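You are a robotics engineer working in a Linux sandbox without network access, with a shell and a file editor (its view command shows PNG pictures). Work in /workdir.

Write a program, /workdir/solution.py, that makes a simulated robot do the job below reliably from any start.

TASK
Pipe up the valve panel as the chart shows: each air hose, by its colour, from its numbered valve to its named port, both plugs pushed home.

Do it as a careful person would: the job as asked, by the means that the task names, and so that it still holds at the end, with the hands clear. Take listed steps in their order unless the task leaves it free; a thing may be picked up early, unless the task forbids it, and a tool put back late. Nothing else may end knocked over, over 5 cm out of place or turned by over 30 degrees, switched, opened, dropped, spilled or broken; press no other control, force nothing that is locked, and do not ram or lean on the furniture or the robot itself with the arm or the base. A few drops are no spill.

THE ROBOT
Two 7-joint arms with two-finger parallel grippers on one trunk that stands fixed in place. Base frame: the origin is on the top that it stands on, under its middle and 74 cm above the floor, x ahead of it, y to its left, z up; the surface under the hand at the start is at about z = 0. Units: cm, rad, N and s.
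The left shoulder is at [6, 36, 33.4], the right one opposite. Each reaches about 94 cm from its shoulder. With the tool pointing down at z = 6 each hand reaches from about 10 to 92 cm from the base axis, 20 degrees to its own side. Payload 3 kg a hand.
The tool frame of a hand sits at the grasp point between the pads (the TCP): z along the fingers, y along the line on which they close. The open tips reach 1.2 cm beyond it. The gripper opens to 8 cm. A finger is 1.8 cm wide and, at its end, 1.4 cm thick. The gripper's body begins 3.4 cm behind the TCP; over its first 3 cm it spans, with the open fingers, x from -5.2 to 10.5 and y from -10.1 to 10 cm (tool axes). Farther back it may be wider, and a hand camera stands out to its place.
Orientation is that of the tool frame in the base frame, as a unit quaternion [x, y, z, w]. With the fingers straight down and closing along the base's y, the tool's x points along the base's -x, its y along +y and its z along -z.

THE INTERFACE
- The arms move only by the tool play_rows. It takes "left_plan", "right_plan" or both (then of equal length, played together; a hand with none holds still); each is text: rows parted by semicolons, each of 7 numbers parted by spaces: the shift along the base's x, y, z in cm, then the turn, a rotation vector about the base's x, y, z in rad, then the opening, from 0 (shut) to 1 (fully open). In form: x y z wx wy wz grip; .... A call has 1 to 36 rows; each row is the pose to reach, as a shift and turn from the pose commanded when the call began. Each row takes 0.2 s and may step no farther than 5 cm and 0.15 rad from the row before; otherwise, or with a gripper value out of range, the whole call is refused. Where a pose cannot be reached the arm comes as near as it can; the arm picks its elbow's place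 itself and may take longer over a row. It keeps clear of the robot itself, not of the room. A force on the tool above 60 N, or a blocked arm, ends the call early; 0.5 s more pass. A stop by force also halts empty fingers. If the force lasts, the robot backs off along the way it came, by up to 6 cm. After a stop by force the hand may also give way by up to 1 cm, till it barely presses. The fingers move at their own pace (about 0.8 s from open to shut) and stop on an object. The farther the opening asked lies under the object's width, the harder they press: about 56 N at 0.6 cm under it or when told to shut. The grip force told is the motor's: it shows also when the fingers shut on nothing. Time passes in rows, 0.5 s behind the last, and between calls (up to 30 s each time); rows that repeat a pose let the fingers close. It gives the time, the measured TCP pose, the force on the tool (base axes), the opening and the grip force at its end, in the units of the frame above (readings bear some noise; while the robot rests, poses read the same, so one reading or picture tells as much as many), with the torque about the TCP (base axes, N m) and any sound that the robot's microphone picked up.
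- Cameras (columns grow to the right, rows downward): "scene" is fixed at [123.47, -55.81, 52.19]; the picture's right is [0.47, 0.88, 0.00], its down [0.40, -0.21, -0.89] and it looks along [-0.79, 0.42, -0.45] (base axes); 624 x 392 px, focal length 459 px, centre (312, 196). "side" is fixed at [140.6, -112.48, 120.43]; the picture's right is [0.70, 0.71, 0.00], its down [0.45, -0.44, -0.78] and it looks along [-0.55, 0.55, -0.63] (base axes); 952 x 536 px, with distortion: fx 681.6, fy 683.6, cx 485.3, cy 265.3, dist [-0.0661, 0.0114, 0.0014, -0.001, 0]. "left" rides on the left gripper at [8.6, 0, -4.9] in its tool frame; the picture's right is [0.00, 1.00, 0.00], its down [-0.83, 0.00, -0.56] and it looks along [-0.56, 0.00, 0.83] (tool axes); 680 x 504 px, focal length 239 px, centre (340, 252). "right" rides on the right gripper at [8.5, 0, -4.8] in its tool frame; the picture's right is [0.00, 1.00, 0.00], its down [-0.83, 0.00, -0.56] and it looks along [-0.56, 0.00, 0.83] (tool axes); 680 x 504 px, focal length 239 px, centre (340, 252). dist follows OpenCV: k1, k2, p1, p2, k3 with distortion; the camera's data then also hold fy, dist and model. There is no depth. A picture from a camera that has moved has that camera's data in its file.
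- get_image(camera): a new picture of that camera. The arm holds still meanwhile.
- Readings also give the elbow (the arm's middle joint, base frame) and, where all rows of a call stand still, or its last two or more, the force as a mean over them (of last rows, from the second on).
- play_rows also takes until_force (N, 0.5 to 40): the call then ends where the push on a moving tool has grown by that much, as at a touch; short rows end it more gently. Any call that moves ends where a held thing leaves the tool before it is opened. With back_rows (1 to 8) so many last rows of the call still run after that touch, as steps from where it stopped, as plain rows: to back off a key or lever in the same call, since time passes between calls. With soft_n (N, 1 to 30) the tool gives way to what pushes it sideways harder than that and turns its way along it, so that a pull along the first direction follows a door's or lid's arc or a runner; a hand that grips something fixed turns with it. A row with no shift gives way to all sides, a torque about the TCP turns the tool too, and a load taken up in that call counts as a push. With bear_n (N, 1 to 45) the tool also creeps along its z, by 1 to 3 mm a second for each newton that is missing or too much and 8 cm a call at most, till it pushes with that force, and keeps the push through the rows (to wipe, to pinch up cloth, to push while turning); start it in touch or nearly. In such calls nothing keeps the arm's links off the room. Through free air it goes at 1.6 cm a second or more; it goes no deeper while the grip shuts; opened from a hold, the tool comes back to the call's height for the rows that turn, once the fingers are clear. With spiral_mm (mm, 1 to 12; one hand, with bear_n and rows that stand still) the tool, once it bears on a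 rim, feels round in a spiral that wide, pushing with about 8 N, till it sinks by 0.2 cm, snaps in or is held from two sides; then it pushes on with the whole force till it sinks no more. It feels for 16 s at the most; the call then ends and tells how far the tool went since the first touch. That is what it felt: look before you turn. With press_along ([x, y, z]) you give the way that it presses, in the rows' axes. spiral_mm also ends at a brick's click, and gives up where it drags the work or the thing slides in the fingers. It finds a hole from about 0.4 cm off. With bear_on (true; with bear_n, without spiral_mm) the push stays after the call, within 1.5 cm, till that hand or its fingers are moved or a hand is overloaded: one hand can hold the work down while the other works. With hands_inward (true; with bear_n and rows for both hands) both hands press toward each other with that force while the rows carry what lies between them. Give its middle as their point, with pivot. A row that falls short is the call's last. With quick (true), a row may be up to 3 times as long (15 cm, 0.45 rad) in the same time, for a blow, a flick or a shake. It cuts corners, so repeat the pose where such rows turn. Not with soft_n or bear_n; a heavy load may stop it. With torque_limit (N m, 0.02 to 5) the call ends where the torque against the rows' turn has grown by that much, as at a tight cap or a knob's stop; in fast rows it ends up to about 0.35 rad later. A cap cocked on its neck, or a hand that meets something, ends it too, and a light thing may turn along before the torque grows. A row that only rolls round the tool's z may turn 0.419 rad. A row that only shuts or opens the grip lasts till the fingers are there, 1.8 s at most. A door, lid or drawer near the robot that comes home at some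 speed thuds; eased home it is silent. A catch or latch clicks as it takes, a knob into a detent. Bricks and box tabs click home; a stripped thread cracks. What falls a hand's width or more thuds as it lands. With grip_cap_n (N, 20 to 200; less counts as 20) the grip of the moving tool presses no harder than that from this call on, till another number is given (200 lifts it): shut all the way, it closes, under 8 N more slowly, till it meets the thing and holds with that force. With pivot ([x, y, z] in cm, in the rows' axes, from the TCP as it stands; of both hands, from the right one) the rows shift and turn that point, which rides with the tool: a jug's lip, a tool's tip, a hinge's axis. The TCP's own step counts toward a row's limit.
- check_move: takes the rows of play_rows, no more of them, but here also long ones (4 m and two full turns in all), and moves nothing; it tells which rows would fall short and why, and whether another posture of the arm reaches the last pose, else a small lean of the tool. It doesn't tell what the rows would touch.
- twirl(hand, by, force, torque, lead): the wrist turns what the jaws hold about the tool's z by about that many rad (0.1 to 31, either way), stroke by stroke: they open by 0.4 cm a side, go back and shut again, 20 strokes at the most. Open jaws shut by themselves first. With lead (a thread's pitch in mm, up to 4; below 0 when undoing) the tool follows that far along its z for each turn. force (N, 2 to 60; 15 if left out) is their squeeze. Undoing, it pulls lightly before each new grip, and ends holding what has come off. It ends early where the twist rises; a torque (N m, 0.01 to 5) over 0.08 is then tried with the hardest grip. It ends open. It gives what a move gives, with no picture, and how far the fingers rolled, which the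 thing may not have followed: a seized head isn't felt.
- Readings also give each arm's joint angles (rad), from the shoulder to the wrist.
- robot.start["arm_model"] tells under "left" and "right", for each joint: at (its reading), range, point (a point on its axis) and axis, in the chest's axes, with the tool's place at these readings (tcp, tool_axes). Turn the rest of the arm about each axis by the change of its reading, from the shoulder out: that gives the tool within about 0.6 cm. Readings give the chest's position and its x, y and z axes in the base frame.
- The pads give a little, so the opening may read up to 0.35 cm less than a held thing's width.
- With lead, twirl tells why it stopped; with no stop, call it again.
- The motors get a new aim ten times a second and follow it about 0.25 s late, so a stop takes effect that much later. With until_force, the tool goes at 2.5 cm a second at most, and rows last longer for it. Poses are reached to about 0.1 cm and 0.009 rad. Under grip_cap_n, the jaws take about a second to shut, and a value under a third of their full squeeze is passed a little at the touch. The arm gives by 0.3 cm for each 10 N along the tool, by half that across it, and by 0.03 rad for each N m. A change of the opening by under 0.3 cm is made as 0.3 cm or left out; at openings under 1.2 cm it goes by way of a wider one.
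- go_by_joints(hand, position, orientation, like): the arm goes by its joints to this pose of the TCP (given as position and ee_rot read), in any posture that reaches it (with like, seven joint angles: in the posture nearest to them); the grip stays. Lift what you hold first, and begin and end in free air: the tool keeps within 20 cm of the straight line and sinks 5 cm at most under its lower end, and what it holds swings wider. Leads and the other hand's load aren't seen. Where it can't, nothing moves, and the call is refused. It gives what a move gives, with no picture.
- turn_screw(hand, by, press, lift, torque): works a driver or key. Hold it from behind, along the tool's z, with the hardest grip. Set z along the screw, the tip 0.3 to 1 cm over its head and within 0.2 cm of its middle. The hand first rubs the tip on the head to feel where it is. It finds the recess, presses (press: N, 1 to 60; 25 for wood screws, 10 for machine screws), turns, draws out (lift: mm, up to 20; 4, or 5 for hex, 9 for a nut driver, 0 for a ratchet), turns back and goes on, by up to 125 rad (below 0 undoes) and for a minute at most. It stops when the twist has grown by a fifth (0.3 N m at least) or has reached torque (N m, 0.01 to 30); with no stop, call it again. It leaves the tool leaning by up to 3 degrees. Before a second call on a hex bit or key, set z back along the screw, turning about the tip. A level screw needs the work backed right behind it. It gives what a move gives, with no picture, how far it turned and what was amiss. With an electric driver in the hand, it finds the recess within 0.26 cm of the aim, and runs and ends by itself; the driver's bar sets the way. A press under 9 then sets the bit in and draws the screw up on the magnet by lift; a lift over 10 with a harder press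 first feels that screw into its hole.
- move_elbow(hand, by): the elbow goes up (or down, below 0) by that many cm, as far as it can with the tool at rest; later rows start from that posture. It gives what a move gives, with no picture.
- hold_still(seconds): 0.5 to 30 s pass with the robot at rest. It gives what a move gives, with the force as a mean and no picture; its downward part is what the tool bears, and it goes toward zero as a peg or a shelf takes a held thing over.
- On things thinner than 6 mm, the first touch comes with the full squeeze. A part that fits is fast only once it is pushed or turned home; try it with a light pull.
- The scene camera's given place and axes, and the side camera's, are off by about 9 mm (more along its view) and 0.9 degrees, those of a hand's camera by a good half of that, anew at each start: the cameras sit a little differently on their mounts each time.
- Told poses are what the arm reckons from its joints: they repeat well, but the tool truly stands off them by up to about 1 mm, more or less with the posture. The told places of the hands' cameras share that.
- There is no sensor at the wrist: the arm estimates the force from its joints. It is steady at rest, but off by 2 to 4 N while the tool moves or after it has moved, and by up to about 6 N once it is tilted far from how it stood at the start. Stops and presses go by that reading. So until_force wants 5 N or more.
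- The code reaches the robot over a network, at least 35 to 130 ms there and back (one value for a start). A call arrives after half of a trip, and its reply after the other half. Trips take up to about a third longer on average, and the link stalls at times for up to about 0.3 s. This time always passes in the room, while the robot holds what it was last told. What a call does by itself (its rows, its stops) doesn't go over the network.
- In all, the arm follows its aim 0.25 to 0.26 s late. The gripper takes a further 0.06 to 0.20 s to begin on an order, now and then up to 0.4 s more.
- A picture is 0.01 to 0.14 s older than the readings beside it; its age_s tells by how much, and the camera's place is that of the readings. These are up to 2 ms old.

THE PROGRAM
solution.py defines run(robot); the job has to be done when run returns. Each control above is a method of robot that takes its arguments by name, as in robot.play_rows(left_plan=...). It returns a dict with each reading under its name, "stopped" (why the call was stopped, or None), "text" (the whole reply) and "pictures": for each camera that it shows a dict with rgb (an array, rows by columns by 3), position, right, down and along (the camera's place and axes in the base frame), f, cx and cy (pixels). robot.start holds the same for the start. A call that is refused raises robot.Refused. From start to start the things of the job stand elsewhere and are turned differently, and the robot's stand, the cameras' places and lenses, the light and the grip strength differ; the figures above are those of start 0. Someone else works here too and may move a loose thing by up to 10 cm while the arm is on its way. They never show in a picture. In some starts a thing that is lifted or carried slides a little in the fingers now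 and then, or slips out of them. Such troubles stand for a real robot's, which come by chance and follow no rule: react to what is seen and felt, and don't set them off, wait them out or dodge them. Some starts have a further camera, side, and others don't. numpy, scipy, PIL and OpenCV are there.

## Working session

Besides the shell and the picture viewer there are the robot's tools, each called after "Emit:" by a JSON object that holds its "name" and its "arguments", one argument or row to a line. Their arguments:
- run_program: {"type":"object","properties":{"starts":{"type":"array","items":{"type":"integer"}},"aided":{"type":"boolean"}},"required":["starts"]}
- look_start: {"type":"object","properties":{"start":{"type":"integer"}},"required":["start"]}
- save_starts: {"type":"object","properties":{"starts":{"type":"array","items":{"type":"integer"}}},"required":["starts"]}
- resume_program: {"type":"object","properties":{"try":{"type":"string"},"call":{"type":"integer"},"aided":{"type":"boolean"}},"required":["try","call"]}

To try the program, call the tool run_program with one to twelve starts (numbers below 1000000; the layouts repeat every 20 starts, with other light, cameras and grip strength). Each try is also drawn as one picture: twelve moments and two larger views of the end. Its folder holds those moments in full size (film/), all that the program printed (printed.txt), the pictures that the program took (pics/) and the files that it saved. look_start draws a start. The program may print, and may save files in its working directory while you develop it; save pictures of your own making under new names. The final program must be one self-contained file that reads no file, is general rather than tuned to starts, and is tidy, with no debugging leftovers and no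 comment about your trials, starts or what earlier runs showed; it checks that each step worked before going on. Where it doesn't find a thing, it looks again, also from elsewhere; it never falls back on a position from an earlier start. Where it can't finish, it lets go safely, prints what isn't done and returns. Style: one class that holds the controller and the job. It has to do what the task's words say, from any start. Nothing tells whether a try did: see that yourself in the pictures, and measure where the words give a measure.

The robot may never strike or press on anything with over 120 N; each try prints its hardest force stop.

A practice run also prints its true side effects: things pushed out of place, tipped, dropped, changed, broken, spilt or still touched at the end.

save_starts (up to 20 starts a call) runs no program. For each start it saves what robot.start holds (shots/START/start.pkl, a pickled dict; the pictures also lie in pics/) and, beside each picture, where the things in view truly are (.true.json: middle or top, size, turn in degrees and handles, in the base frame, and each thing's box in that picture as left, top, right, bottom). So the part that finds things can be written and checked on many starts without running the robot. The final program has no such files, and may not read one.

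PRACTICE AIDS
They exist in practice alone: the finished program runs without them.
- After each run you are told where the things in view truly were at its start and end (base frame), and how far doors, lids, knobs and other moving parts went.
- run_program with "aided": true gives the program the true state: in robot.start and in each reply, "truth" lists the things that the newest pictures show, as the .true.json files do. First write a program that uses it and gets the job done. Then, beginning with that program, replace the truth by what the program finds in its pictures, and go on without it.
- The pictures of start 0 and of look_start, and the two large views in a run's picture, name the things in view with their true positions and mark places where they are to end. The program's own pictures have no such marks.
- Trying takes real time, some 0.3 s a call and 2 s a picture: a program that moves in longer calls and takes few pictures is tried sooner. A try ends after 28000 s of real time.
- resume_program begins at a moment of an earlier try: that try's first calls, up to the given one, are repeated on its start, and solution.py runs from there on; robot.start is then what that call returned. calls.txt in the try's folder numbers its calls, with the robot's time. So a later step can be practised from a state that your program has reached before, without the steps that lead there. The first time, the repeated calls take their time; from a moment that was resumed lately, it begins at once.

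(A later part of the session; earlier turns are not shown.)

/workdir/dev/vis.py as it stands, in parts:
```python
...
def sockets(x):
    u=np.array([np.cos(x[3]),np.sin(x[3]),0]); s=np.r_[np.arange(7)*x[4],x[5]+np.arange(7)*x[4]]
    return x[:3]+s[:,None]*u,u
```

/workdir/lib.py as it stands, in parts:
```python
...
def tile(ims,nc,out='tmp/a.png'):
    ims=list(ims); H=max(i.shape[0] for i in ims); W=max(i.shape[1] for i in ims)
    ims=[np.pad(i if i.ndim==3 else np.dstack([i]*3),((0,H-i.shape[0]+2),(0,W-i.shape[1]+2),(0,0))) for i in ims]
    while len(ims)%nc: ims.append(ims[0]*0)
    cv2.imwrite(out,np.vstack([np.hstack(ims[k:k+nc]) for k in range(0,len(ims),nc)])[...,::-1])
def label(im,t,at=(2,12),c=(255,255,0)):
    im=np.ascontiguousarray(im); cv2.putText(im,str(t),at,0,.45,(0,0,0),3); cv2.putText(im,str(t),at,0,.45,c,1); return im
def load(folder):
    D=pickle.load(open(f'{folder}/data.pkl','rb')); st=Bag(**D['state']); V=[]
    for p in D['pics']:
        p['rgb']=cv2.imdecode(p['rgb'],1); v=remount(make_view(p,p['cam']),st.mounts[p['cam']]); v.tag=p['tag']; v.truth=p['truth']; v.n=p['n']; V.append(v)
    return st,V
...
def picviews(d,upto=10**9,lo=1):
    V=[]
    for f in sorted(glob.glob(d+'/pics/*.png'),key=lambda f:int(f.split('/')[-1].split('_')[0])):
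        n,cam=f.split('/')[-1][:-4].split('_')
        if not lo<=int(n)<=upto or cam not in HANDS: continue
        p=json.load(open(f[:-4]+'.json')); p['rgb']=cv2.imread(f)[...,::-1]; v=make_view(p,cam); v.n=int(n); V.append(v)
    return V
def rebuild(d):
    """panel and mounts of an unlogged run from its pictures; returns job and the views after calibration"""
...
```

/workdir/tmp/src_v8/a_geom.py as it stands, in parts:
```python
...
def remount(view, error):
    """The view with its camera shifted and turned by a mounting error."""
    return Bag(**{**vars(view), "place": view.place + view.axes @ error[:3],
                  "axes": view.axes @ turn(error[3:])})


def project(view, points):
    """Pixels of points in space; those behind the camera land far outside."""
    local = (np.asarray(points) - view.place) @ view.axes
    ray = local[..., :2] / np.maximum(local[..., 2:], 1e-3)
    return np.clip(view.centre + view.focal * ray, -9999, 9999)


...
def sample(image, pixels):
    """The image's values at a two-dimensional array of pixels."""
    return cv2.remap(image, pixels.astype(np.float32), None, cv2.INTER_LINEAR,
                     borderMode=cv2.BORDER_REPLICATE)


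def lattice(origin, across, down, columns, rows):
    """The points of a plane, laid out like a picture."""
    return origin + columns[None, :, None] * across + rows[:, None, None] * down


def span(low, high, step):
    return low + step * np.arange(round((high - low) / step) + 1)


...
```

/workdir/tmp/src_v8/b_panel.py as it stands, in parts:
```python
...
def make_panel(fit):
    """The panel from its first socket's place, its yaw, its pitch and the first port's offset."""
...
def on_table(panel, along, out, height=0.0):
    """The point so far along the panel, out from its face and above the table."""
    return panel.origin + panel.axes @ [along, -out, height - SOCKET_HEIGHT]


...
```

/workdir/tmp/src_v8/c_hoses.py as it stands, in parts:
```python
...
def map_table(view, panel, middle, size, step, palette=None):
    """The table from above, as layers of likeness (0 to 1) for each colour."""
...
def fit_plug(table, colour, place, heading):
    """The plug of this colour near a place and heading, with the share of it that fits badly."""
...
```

View /workdir/tmp/end034a.png

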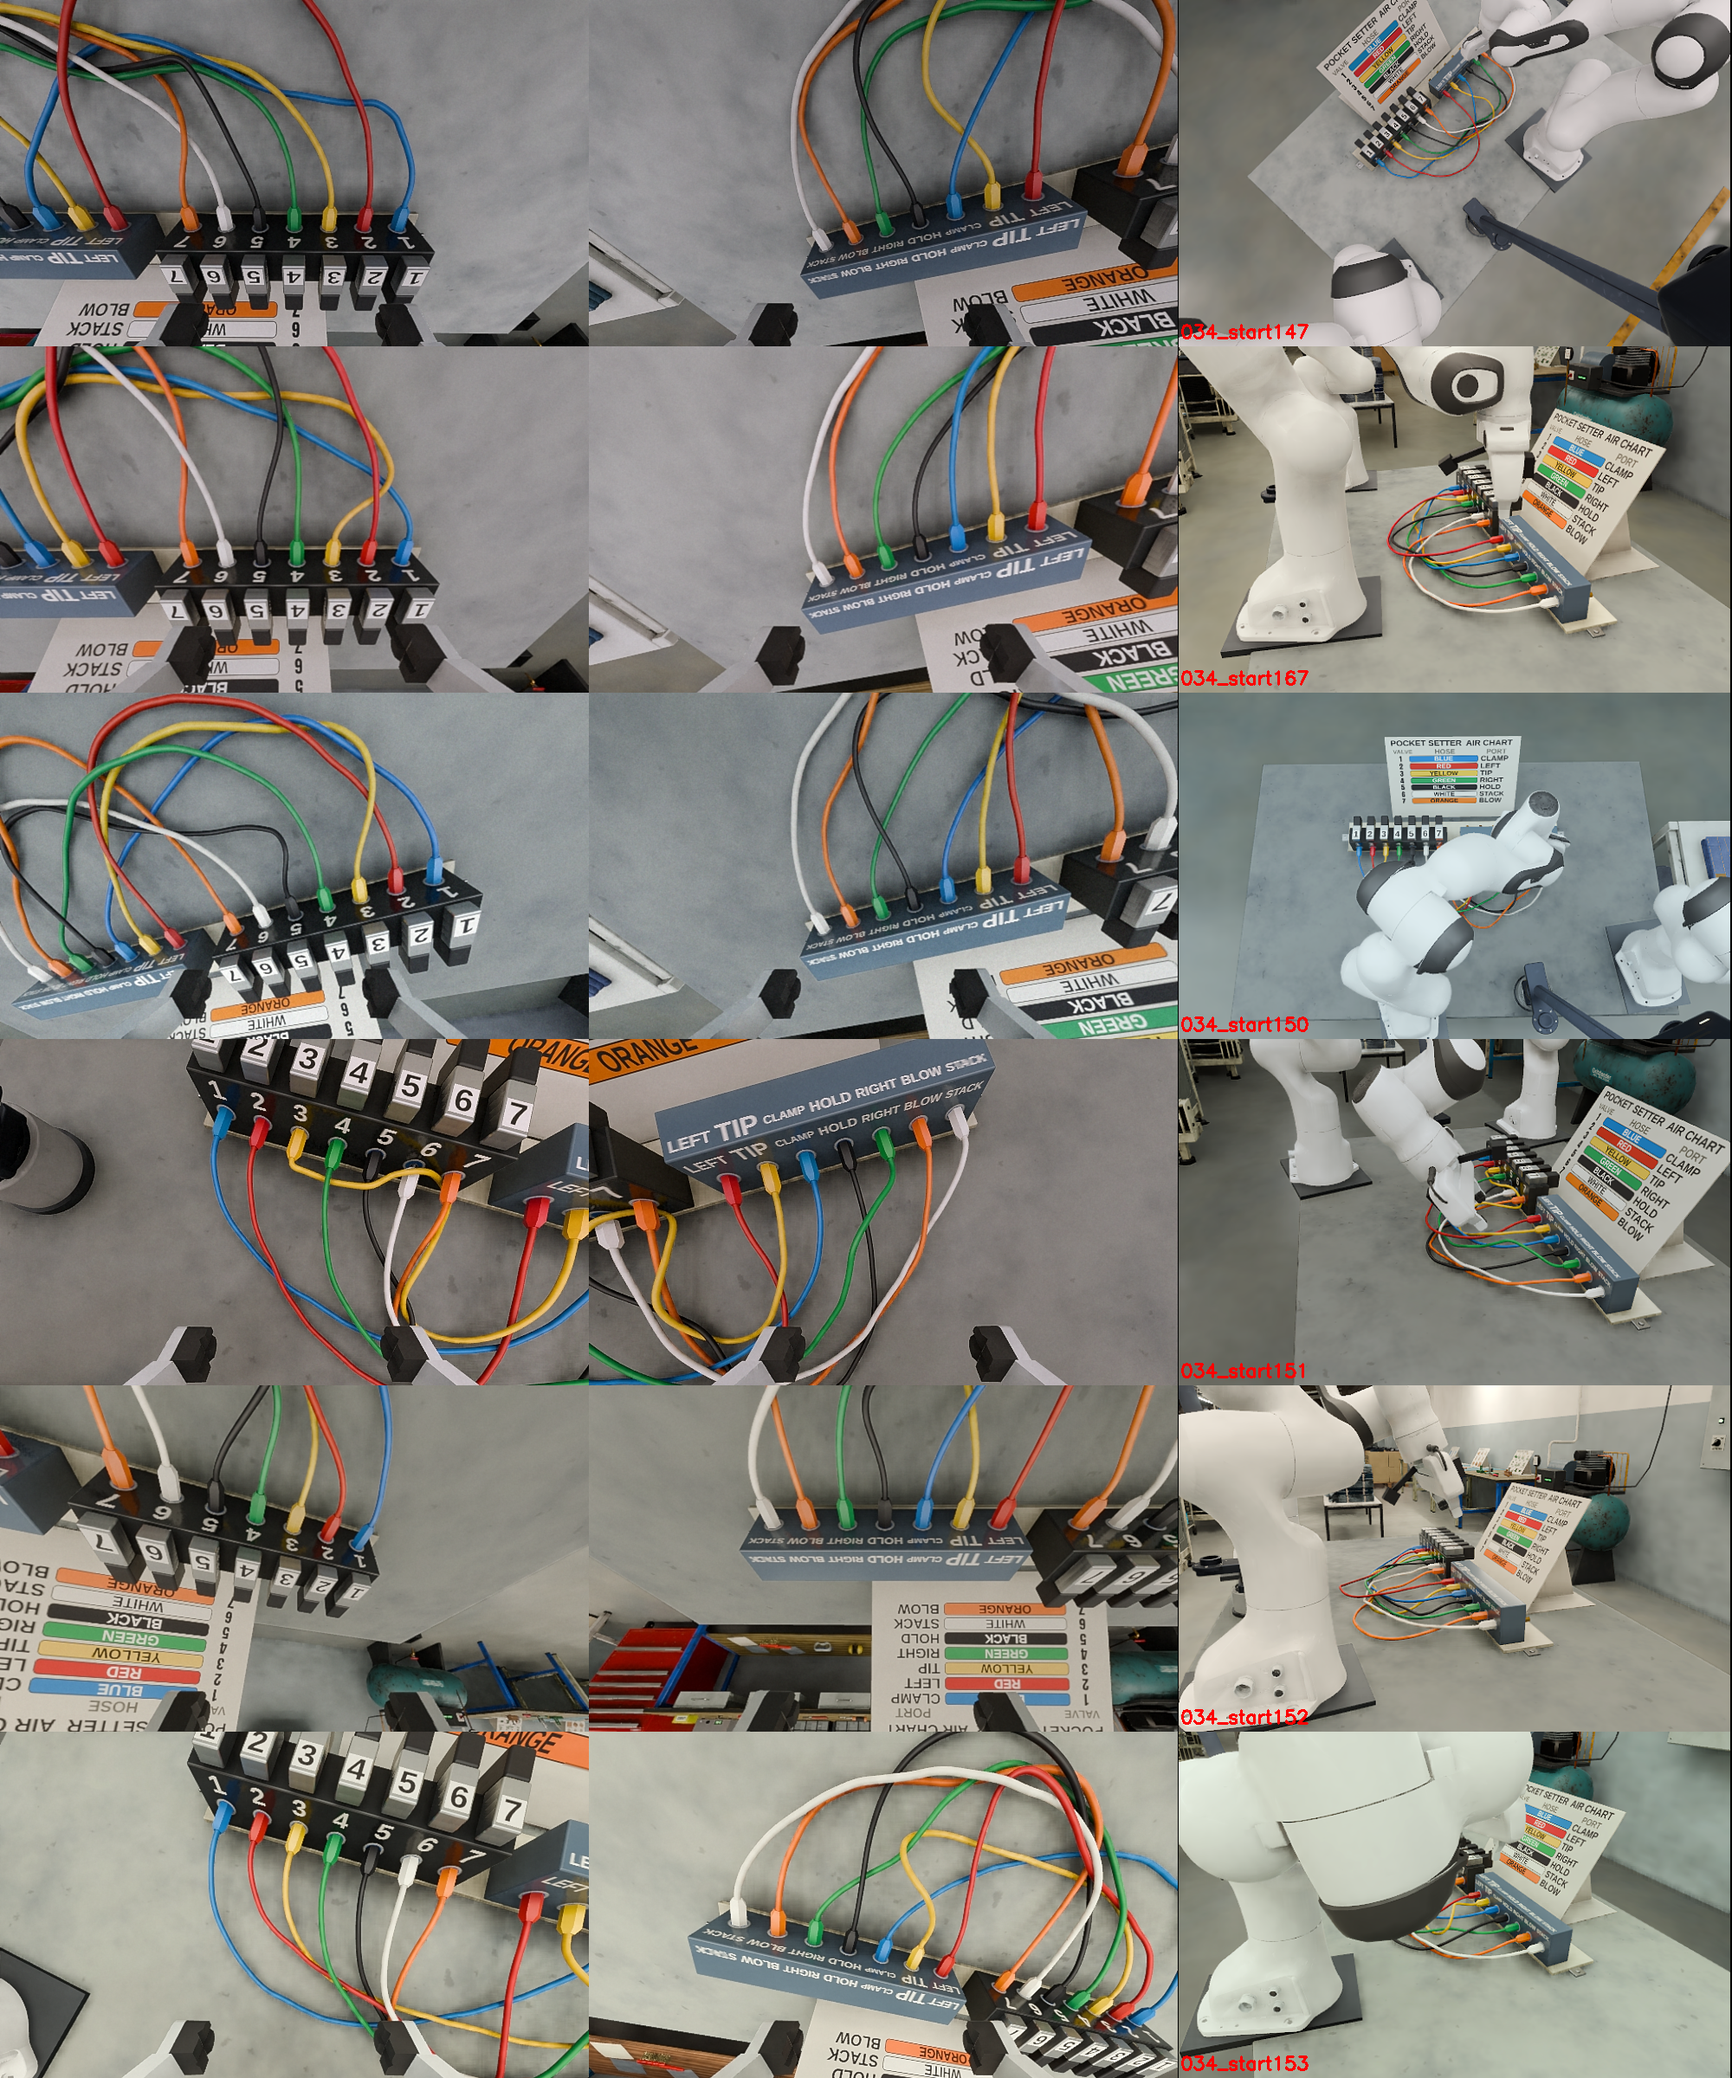

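View /workdir/tmp/end034b.png

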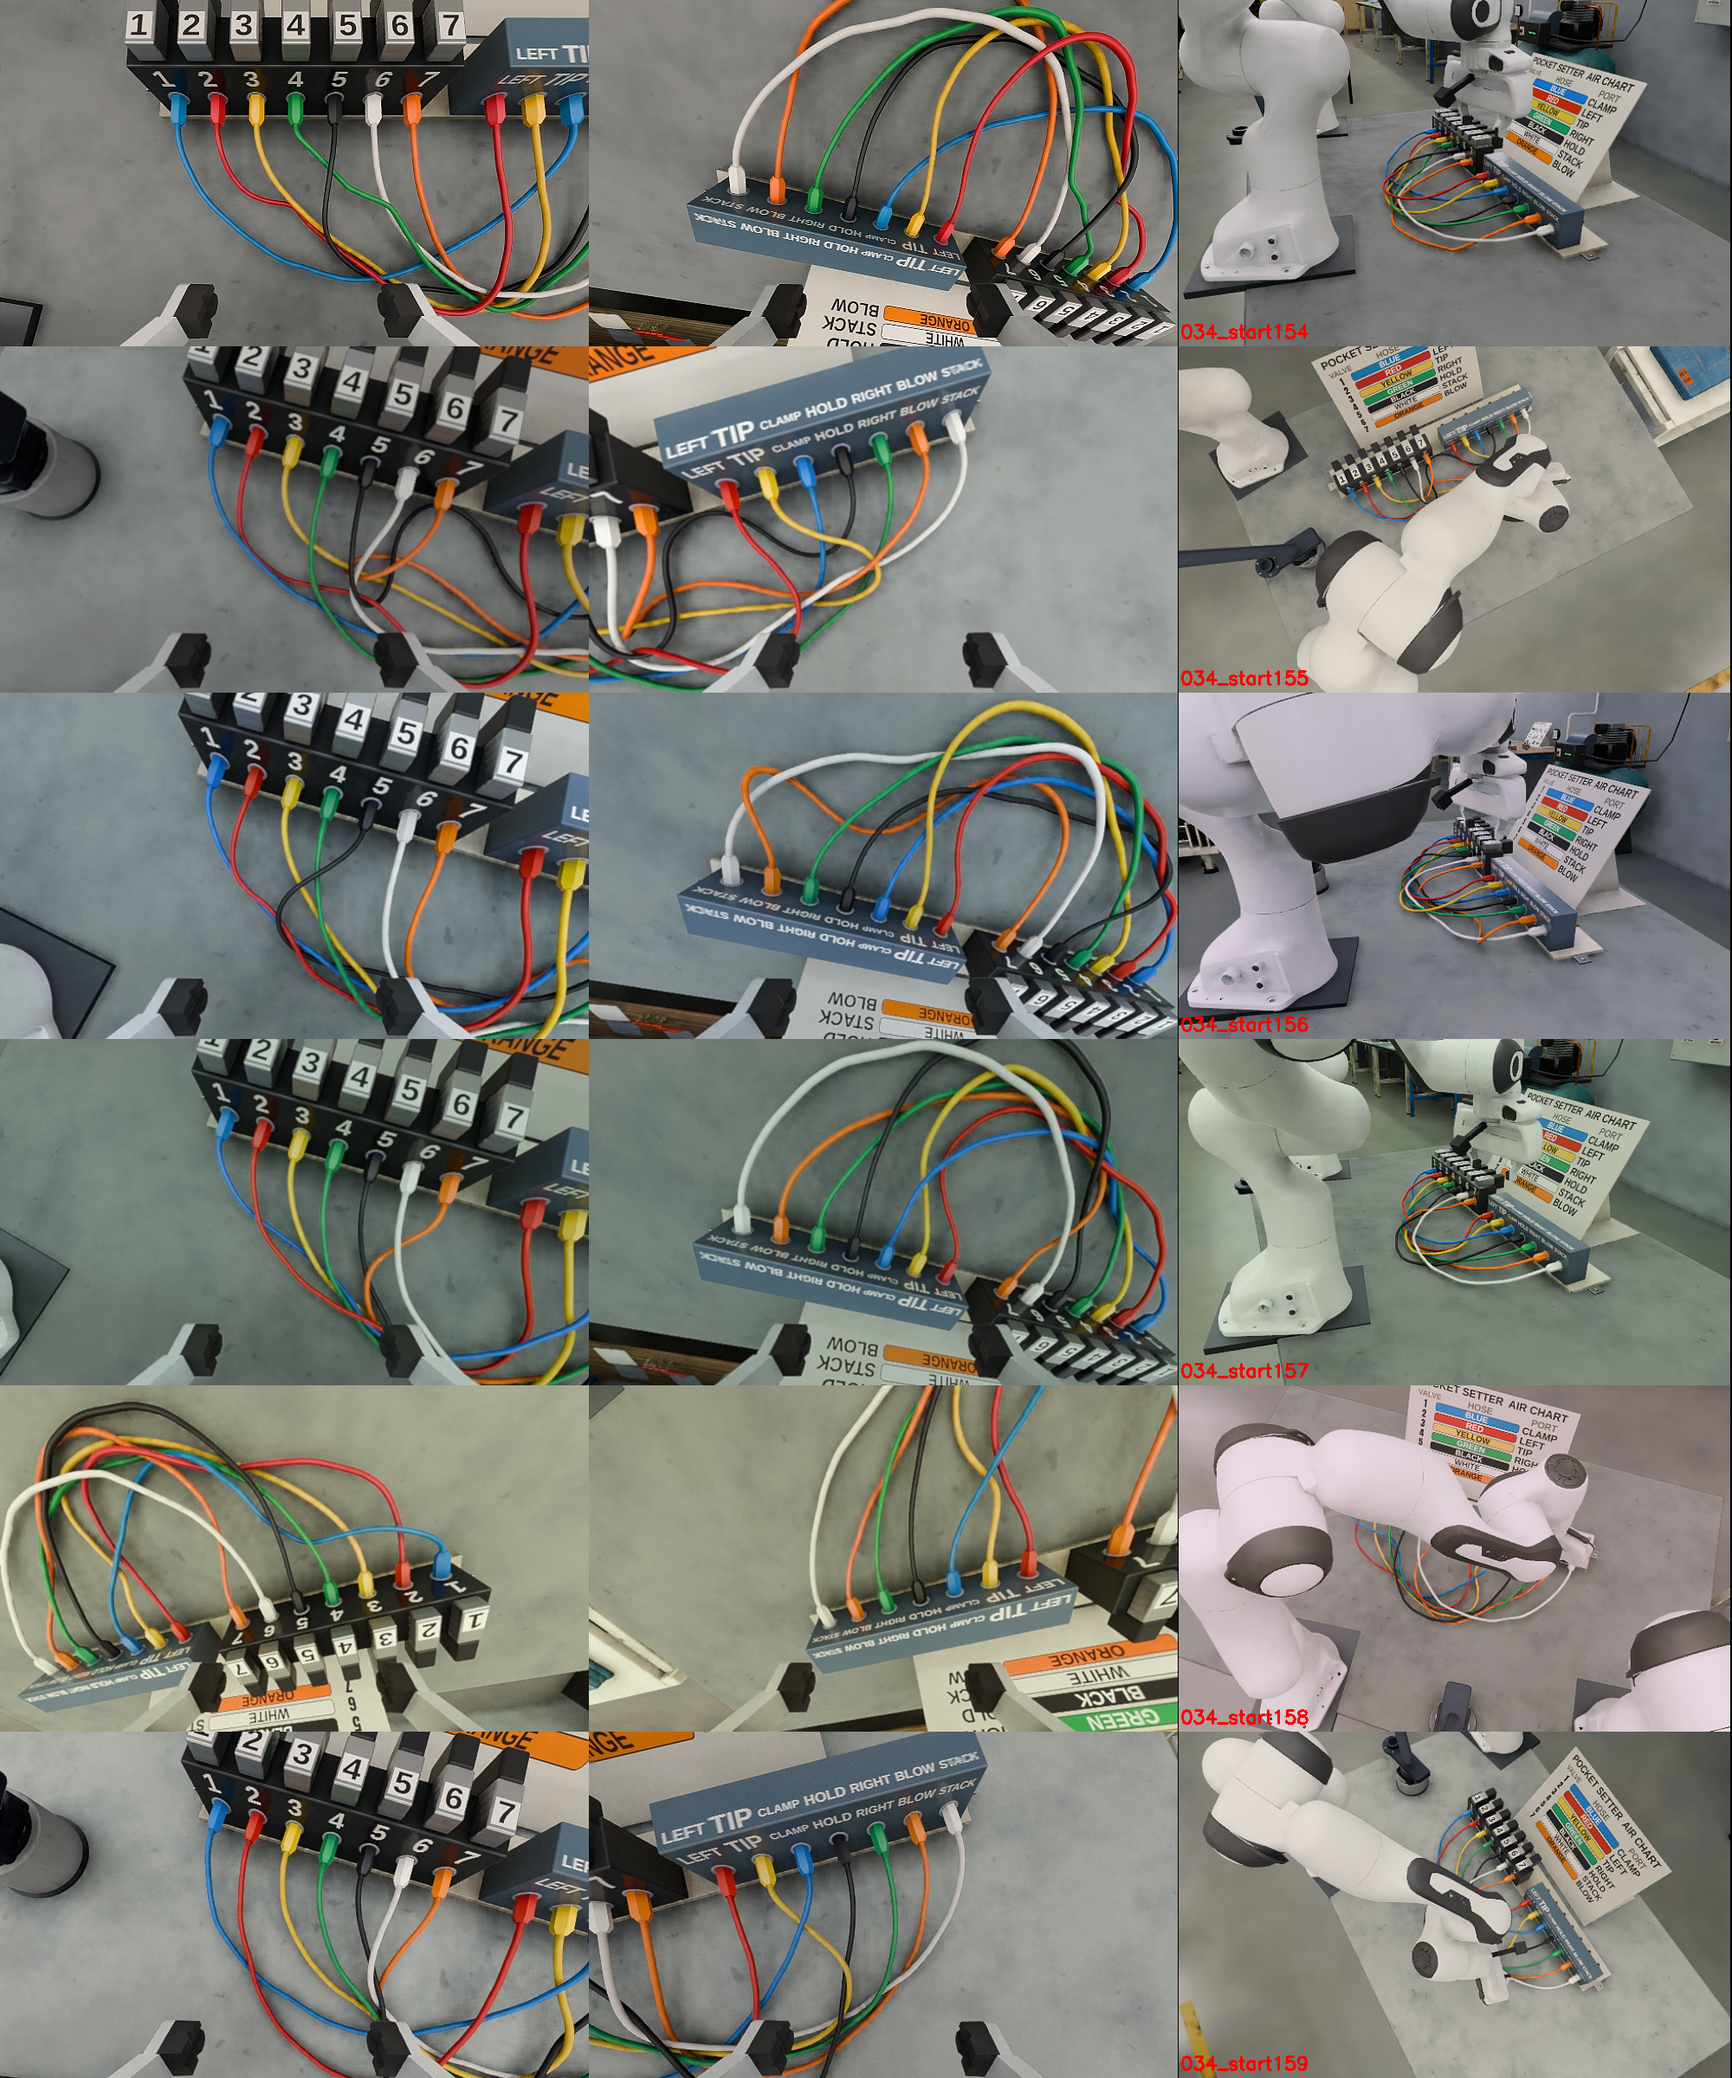

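```bash
cd /workdir && python3 - <<'E'
exec(open('lib.py').read())
V=picviews('runs/034_start151',lo=700)
print([(v.n,round(v.place[2])) for v in V])
a=V[-2].rgb[110:250,300:600]; b=V[-1].rgb[130:270,0:300]
ims=[cv2.resize(x,None,fx=2.26,fy=2.26,interpolation=cv2.INTER_CUBIC) for x in (a,b)]
ims+=[label(v.rgb[90:406].copy(),v.n) for v in V[-11:-7]]
tile(ims,2)
E
```

```text
[(724, 21), (726, 41), (728, 17), (730, 17), (752, 20), (754, 41), (759, 19), (771, 23), (774, 41), (782, 17), (784, 17), (802, 20), (805, 24), (807, 24), (819, 21), (831, 21), (842, 21), (853, 21), (864, 21), (871, 21), (883, 21), (894, 21), (904, 21), (914, 21), (929, 20), (940, 21), (950, 20), (960, 21), (963, 24), (966, 24)]
```

View /workdir/tmp/a.png

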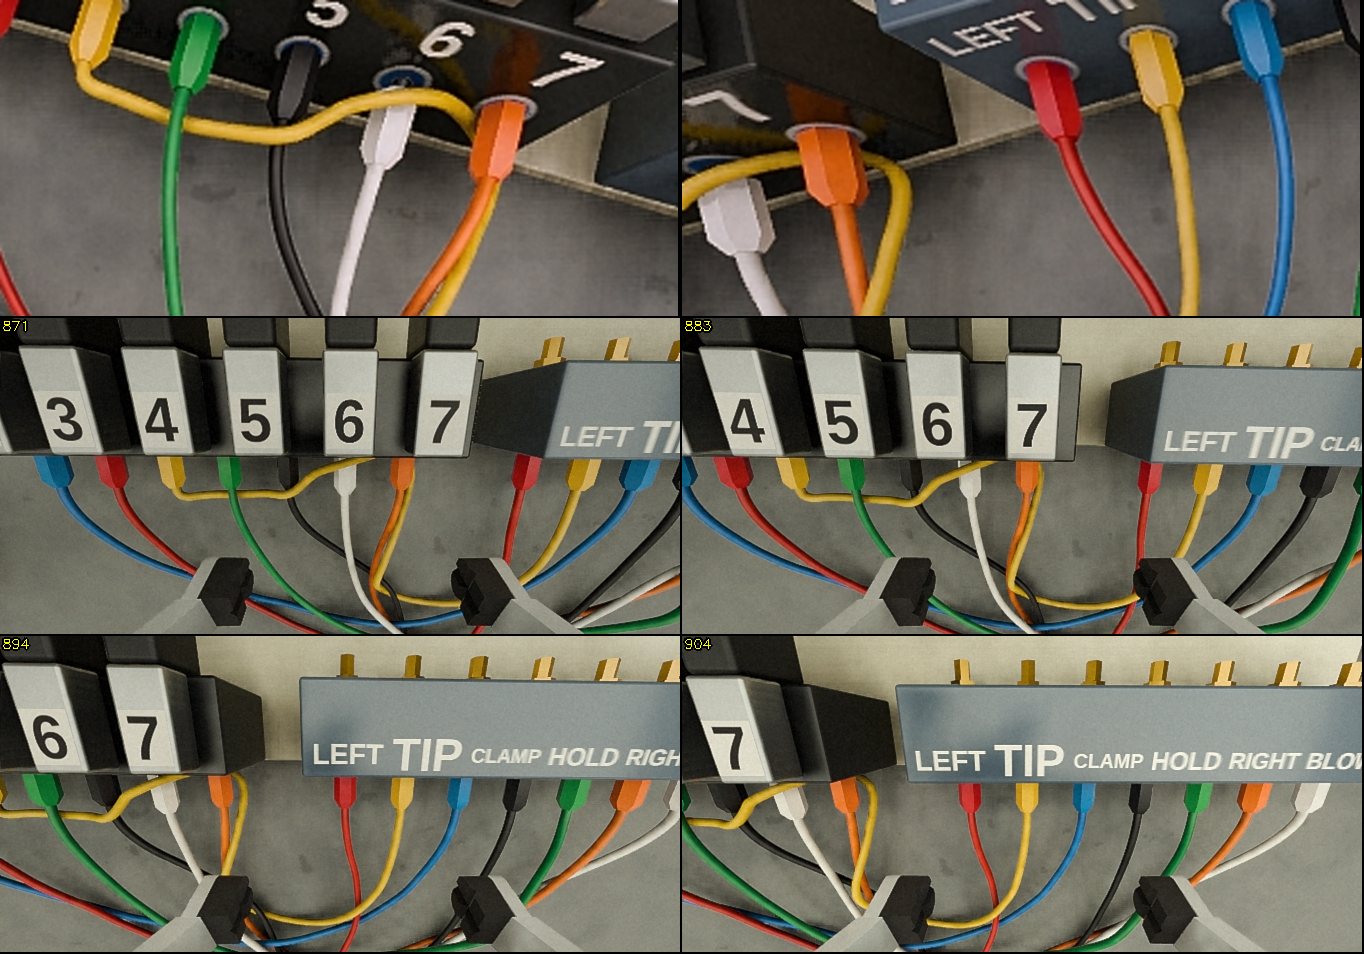

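```bash
cd /workdir; python3 - <<'E'
exec(open('lib.py').read())
V=picviews('runs/034_start151',lo=60)
print(' '.join('%d%s:%d'%(v.n,v.camera[0],round(v.place[2])) for v in V))
j,W=rebuild('runs/034_start151'); P=j.panel
pickle.dump((P.fit,j.mounts),open('tmp/cal151.pkl','wb'))
ims=[]
for v in W:
    if v.n>400 and (v.place[2]>39 or v.n in(805,807,963)):
        pts=lattice(P.origin,P.along,-P.inward,span(2,30,.07),span(-2,12,.07))
        ims.append(label(sample(v.rgb,project(v,pts)),v.n))
tile(ims,4)
E
```

```text
60r:35 63r:21 66r:41 70r:17 85r:21 89r:41 98l:14 113l:18 115l:41 120l:14 134l:18 137l:41 139l:18 141l:18 165l:21 168l:41 174r:11 176r:11 198r:15 200r:41 203r:11 205r:11 222r:14 226r:41 229r:11 231r:11 248r:15 251r:41 255r:17 257r:17 276r:20 280r:21 283r:41 286r:11 288r:11 307r:15 310r:41 314r:17 316r:17 329r:21 331r:41 335r:14 348r:18 350r:41 352r:17 354r:17 373r:20 376r:41 380r:17 382r:17 400r:20 403r:41 406r:17 408r:17 420r:20 422r:41 425r:14 440r:18 442r:41 445r:17 447r:17 465r:21 468r:41 476l:14 490l:18 493l:41 495l:17 497l:17 515l:20 518l:41 520l:19 522l:19 557l:23 560l:41 563l:17 565l:17 583l:20 586l:41 589l:17 591l:17 600l:21 602l:41 604l:17 606l:17 614l:21 616l:41 618l:14 631l:18 633l:41 635l:17 637l:17 654l:20 656l:41 659l:14 671l:18 673l:41 675l:17 677l:17 724l:21 726l:41 728l:17 730l:17 752l:20 754l:41 759r:19 771r:23 774r:41 782l:17 784l:17 802l:20 805l:24 807l:24 819l:21 831l:21 842l:21 853l:21 864l:21 871l:21 883l:21 894l:21 904l:21 914l:21 929r:20 940r:21 950r:20 960r:21 963r:24 966r:24Traceback (most recent call last):
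  File "<stdin>", line 11, in <module>
  File "<string>", line 6, in tile
ValueError: max() iterable argument is empty
```

View /workdir/tmp/a.png

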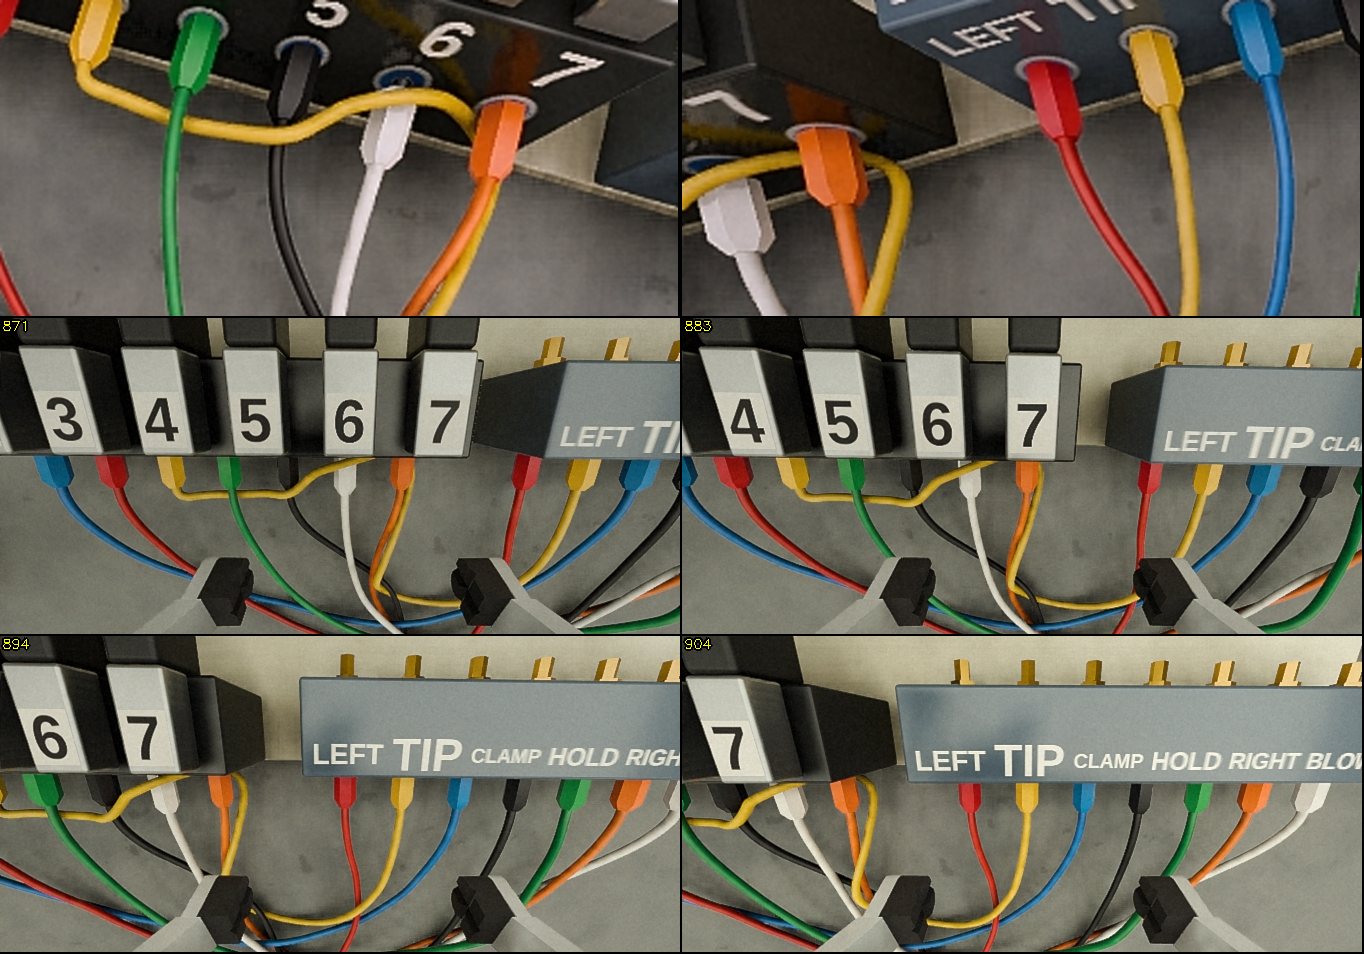

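```bash
cd /workdir && export OMP_NUM_THREADS=1 && cat >> lib.py <<'E'
def cal(d):
    """cached (panel, mounts) of any run"""
    import os
    f='/workdir/tmp/cal/'+d.strip('/').split('/')[-1]+'.pkl'
    if not os.path.exists(f):
        if os.path.exists(d+'/data.pkl'):
            st=pickle.load(open(d+'/data.pkl','rb'))['state']; r=(st['panel'].fit,st['mounts'])
        else:
            j,_=rebuild(d); r=(j.panel.fit,j.mounts)
        pickle.dump(r,open(f,'wb'))
    fit,m=pickle.load(open(f,'rb')); return make_panel(fit),m
def calviews(d,**k):
    P,m=cal(d); return P,[remount(v,m[v.camera]) for v in picviews(d,**k)]
CHART={'blue':(0,9),'red':(1,7),'yellow':(2,8),'green':(3,11),'black':(4,10),'white':(5,13),'orange':(6,12)}
E
mkdir -p tmp/cal; cat > tmp/x1.py <<'E'
exec(open('lib.py').read())
cv2.setNumThreads(1)
for d in sys.argv[1:]:
    try: cal(d)
    except Exception as e: print(d,repr(e))
E
time (ls -d runs/034_* runs/032_* runs/031_* runs/025_* runs/024_* runs/022_* | xargs -n 8 -P 2 python3 tmp/x1.py); python3 - <<'E'
exec(open('lib.py').read())
P,W=calviews('runs/034_start151',lo=400)
ims=[]
for v in W:
    if (v.place[2]>39 or v.n in(805,807,963)):
        pts=lattice(P.origin,P.along,-P.inward,span(2,30,.07),span(-2,12,.07))
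        ims.append(label(sample(v.rgb,project(v,pts)),v.n))
tile(ims,4)
E
```

```text
runs/025_start126 IndexError('list index out of range')
real	7m29.695s
user	11m53.563s
sys	1m30.502s
```

View /workdir/tmp/a.png

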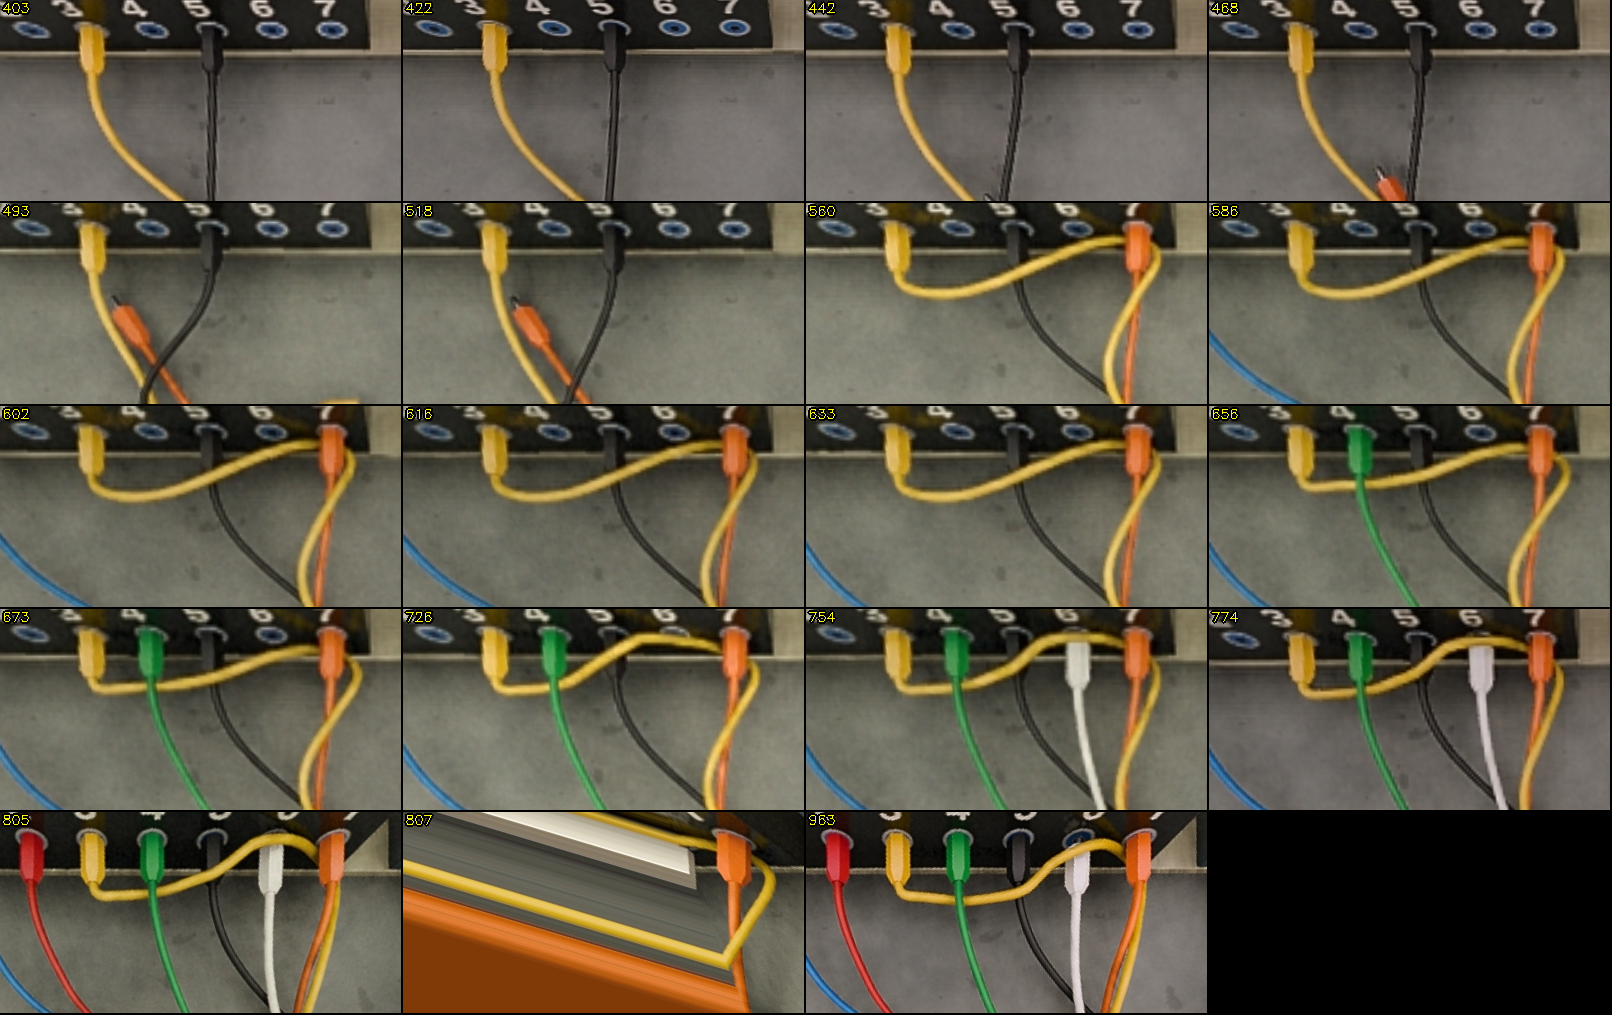

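```bash
cd /workdir && export OMP_NUM_THREADS=1
cat > tmp/x2.py <<'E'
exec(open('lib.py').read())
# collect rectified end patches
D=[]
for d in sorted(glob.glob('runs/02[245]_*')+glob.glob('runs/03[124]_*')):
    if d.endswith(('025_start126','032_start147')): continue
    P,m=cal(d)
    ns=sorted(int(f.split('/')[-1].split('_')[0]) for f in glob.glob(d+'/pics/*.png'))
    P,V=calviews(d,lo=ns[-24])
    S=[v for v in V if v.place[2]>39]
    D.append(dict(name=d[5:].replace('start',''),fit=P.fit,views=V[-2:],survey=S[-1] if S else None))
    if d.endswith('034_start151'): D.append(dict(name='151a',fit=P.fit,views=[v for v in V if v.n in(805,807)],survey=S[-1]))
pickle.dump(D,open('tmp/ends.pkl','wb')); print(len(D),[x['name'] for x in D if x['survey'] is None])
E
python3 tmp/x2.py; cat > tmp/x3.py <<'E'
exec(open('lib.py').read())
D=pickle.load(open('tmp/ends.pkl','rb')); R=[]; C={s:c for c,ss in CHART.items() for s in ss}
for x in D:
    P=make_panel(x['fit']); 
    if 'pal' not in x: x['pal']=map_table(x['survey'],P,on_table(P,30,22,.6),(130,64),.15).palette
    r=[]
    for k,v in enumerate(x['views']):
        T=map_table(v,P,P.sockets[7*k+3]-8*P.inward,(36,20),.08,x['pal'])
        for s in range(7*k,7*k+7):
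            p=fit_plug(T,C[s],P.sockets[s]-.8*P.inward,P.heading); r.append((*((p.place-P.sockets[s])@P.axes)[:2],p.doubt))
    R.append(r)
pickle.dump(D,open('tmp/ends.pkl','wb'))
R=np.array(R); np.set_printoptions(precision=2)
for k,n in enumerate(('aside','depth','doubt')): print(n); print(np.percentile(R[...,k],[0,5,50,95,100],axis=0))
print([(x['name'],R[i,5]) for i,x in enumerate(D) if '151' in x['name']])
E
python3 tmp/x3.py
```

```text
65 []
aside
[[-0.2  -0.13 -0.14 -0.09 -0.87 -1.02 -0.11 -0.15 -0.14 -0.09 -1.07 -0.15 -0.14 -1.05]
 [-0.12 -0.08 -0.07 -0.06 -0.12 -0.05 -0.09 -0.12 -0.08 -0.07 -0.39 -0.07 -0.08 -0.5 ]
 [-0.   -0.01 -0.01 -0.    0.    0.   -0.01 -0.01  0.02 -0.   -0.    0.01  0.01 -0.  ]
 [ 0.09  0.07  0.06  0.05  0.14  0.06  0.06  0.07  0.09  0.06  0.22  0.05  0.1   0.08]
 [ 0.1   0.09  0.11  0.08  1.18  0.09  0.13  0.12  0.13  0.11  1.02  0.12  0.16  0.19]]
depth
[[-1.47 -1.45 -1.49 -1.49 -1.55 -1.73 -1.46 -1.48 -1.5  -1.46 -1.56 -1.47 -1.46 -1.52]
 [-1.46 -1.44 -1.46 -1.44 -1.5  -1.45 -1.45 -1.44 -1.44 -1.43 -1.53 -1.45 -1.44 -1.44]
 [-1.43 -1.42 -1.42 -1.42 -1.41 -1.41 -1.39 -1.42 -1.42 -1.41 -1.42 -1.39 -1.38 -1.38]
 [-1.38 -1.36 -1.37 -1.36 -1.39 -1.36 -1.37 -1.36 -1.37 -1.36 -1.37 -1.36 -1.36 -1.36]
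 [-1.37 -1.3  -1.36 -1.36 -1.3  -1.36 -1.36 -1.36 -1.36 -1.36 -1.35 -1.22 -1.23 -1.35]]
doubt
[[0.08 0.07 0.06 0.07 0.4  0.08 0.08 0.07 0.06 0.06 0.29 0.07 0.07 0.14]
 [0.09 0.08 0.07 0.08 0.46 0.09 0.08 0.07 0.07 0.08 0.32 0.09 0.08 0.16]
 [0.12 0.1  0.12 0.1  0.53 0.12 0.11 0.1  0.1  0.1  0.49 0.11 0.1  0.23]
 [0.16 0.13 0.19 0.13 0.59 0.4  0.16 0.15 0.14 0.12 0.59 0.14 0.2  0.4 ]
 [0.23 0.14 0.25 0.16 0.65 0.57 0.19 0.16 0.19 0.13 0.79 0.15 0.23 0.71]]
[('034_151', array([ 0.03, -1.73,  0.38])), ('151a', array([-0.02, -1.53,  0.19]))]
```

```bash
cd /workdir && export OMP_NUM_THREADS=1 && cat > tmp/x4.py <<'E'
exec(open('lib.py').read())
D=[x for x in pickle.load(open('tmp/ends.pkl','rb')) if x['name'][:3] in('025','031','032','034','151')]; ims=[]
for x in D:
    P=make_panel(x['fit']); row=[]
    for s in (5,6,12,13,4,10):
        v=x['views'][s//7]
        im=sample(v.rgb,project(v,lattice(P.sockets[s],P.along,-P.inward,span(-1.3,1.3,.05),span(-1.6,4.4,.05))))
        for d in (2.9,): im[round((d+1.6)/.05),[*range(0,12),*range(41,53)]]=(255,0,255)
        row.append(im)
    ims.append(label(np.hstack(row),x['name'],(2,117)))
tile(ims,5)
E
python3 tmp/x4.py
```

```text
(no output)
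```

View /workdir/tmp/a.png

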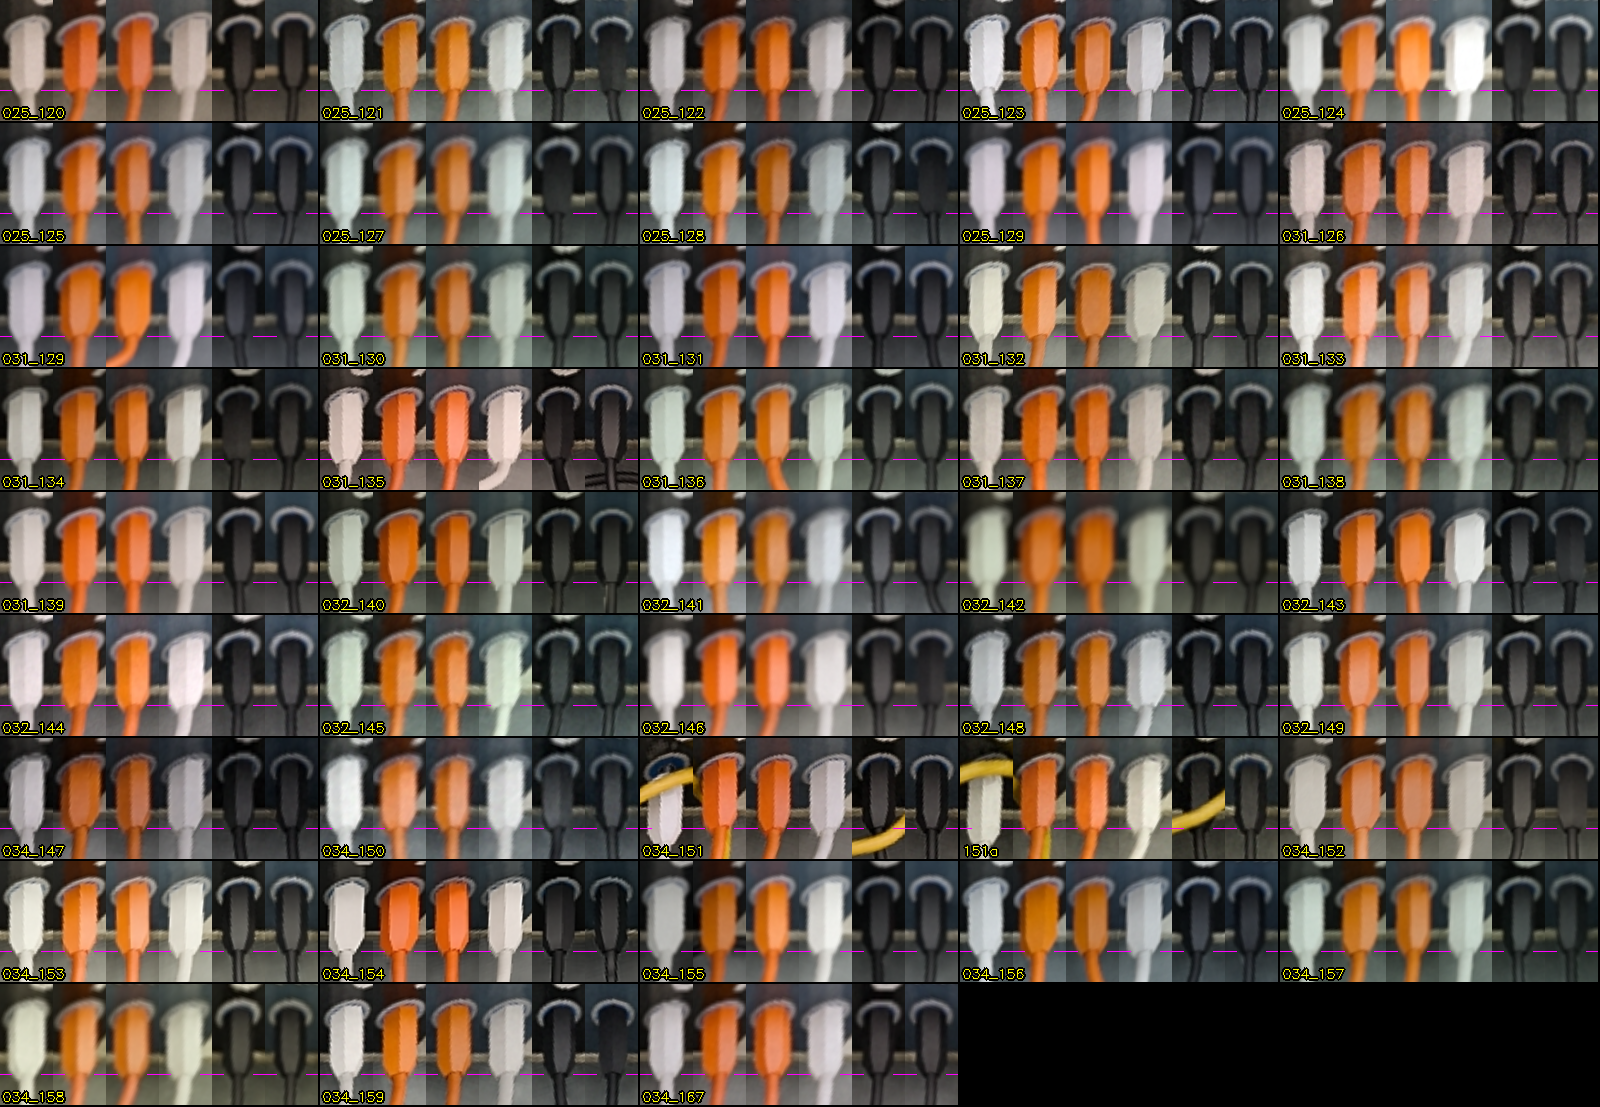

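```bash
cd /workdir; cat dev/probe.py; python3 - <<'E'
import glob
d='runs/034_start151'; calls=[int(l.split()[0]) for l in open(d+'/calls.txt') if 'get_image' in l]
F=sorted(int(f.split('/')[-1].split('_')[0]) for f in glob.glob(d+'/pics/*.png')); F=[f for f in F if f>0]
print([(f,c) for f,c in zip(F,calls) if f in(518,560,656,673,726,754,774,802,807,864,871)])
E
```

```text
def run(robot):
    print([l[:260] for l in robot.start["text"].split("\n") if any(k in l for k in ("stop","force","position","width","heard"))])
    for cam in ("left","right"):
        robot.get_image(camera=cam)
[(518, 465), (560, 506), (656, 599), (673, 615), (726, 666), (754, 693), (774, 713), (802, 740), (807, 745), (864, 801), (871, 808)]
```

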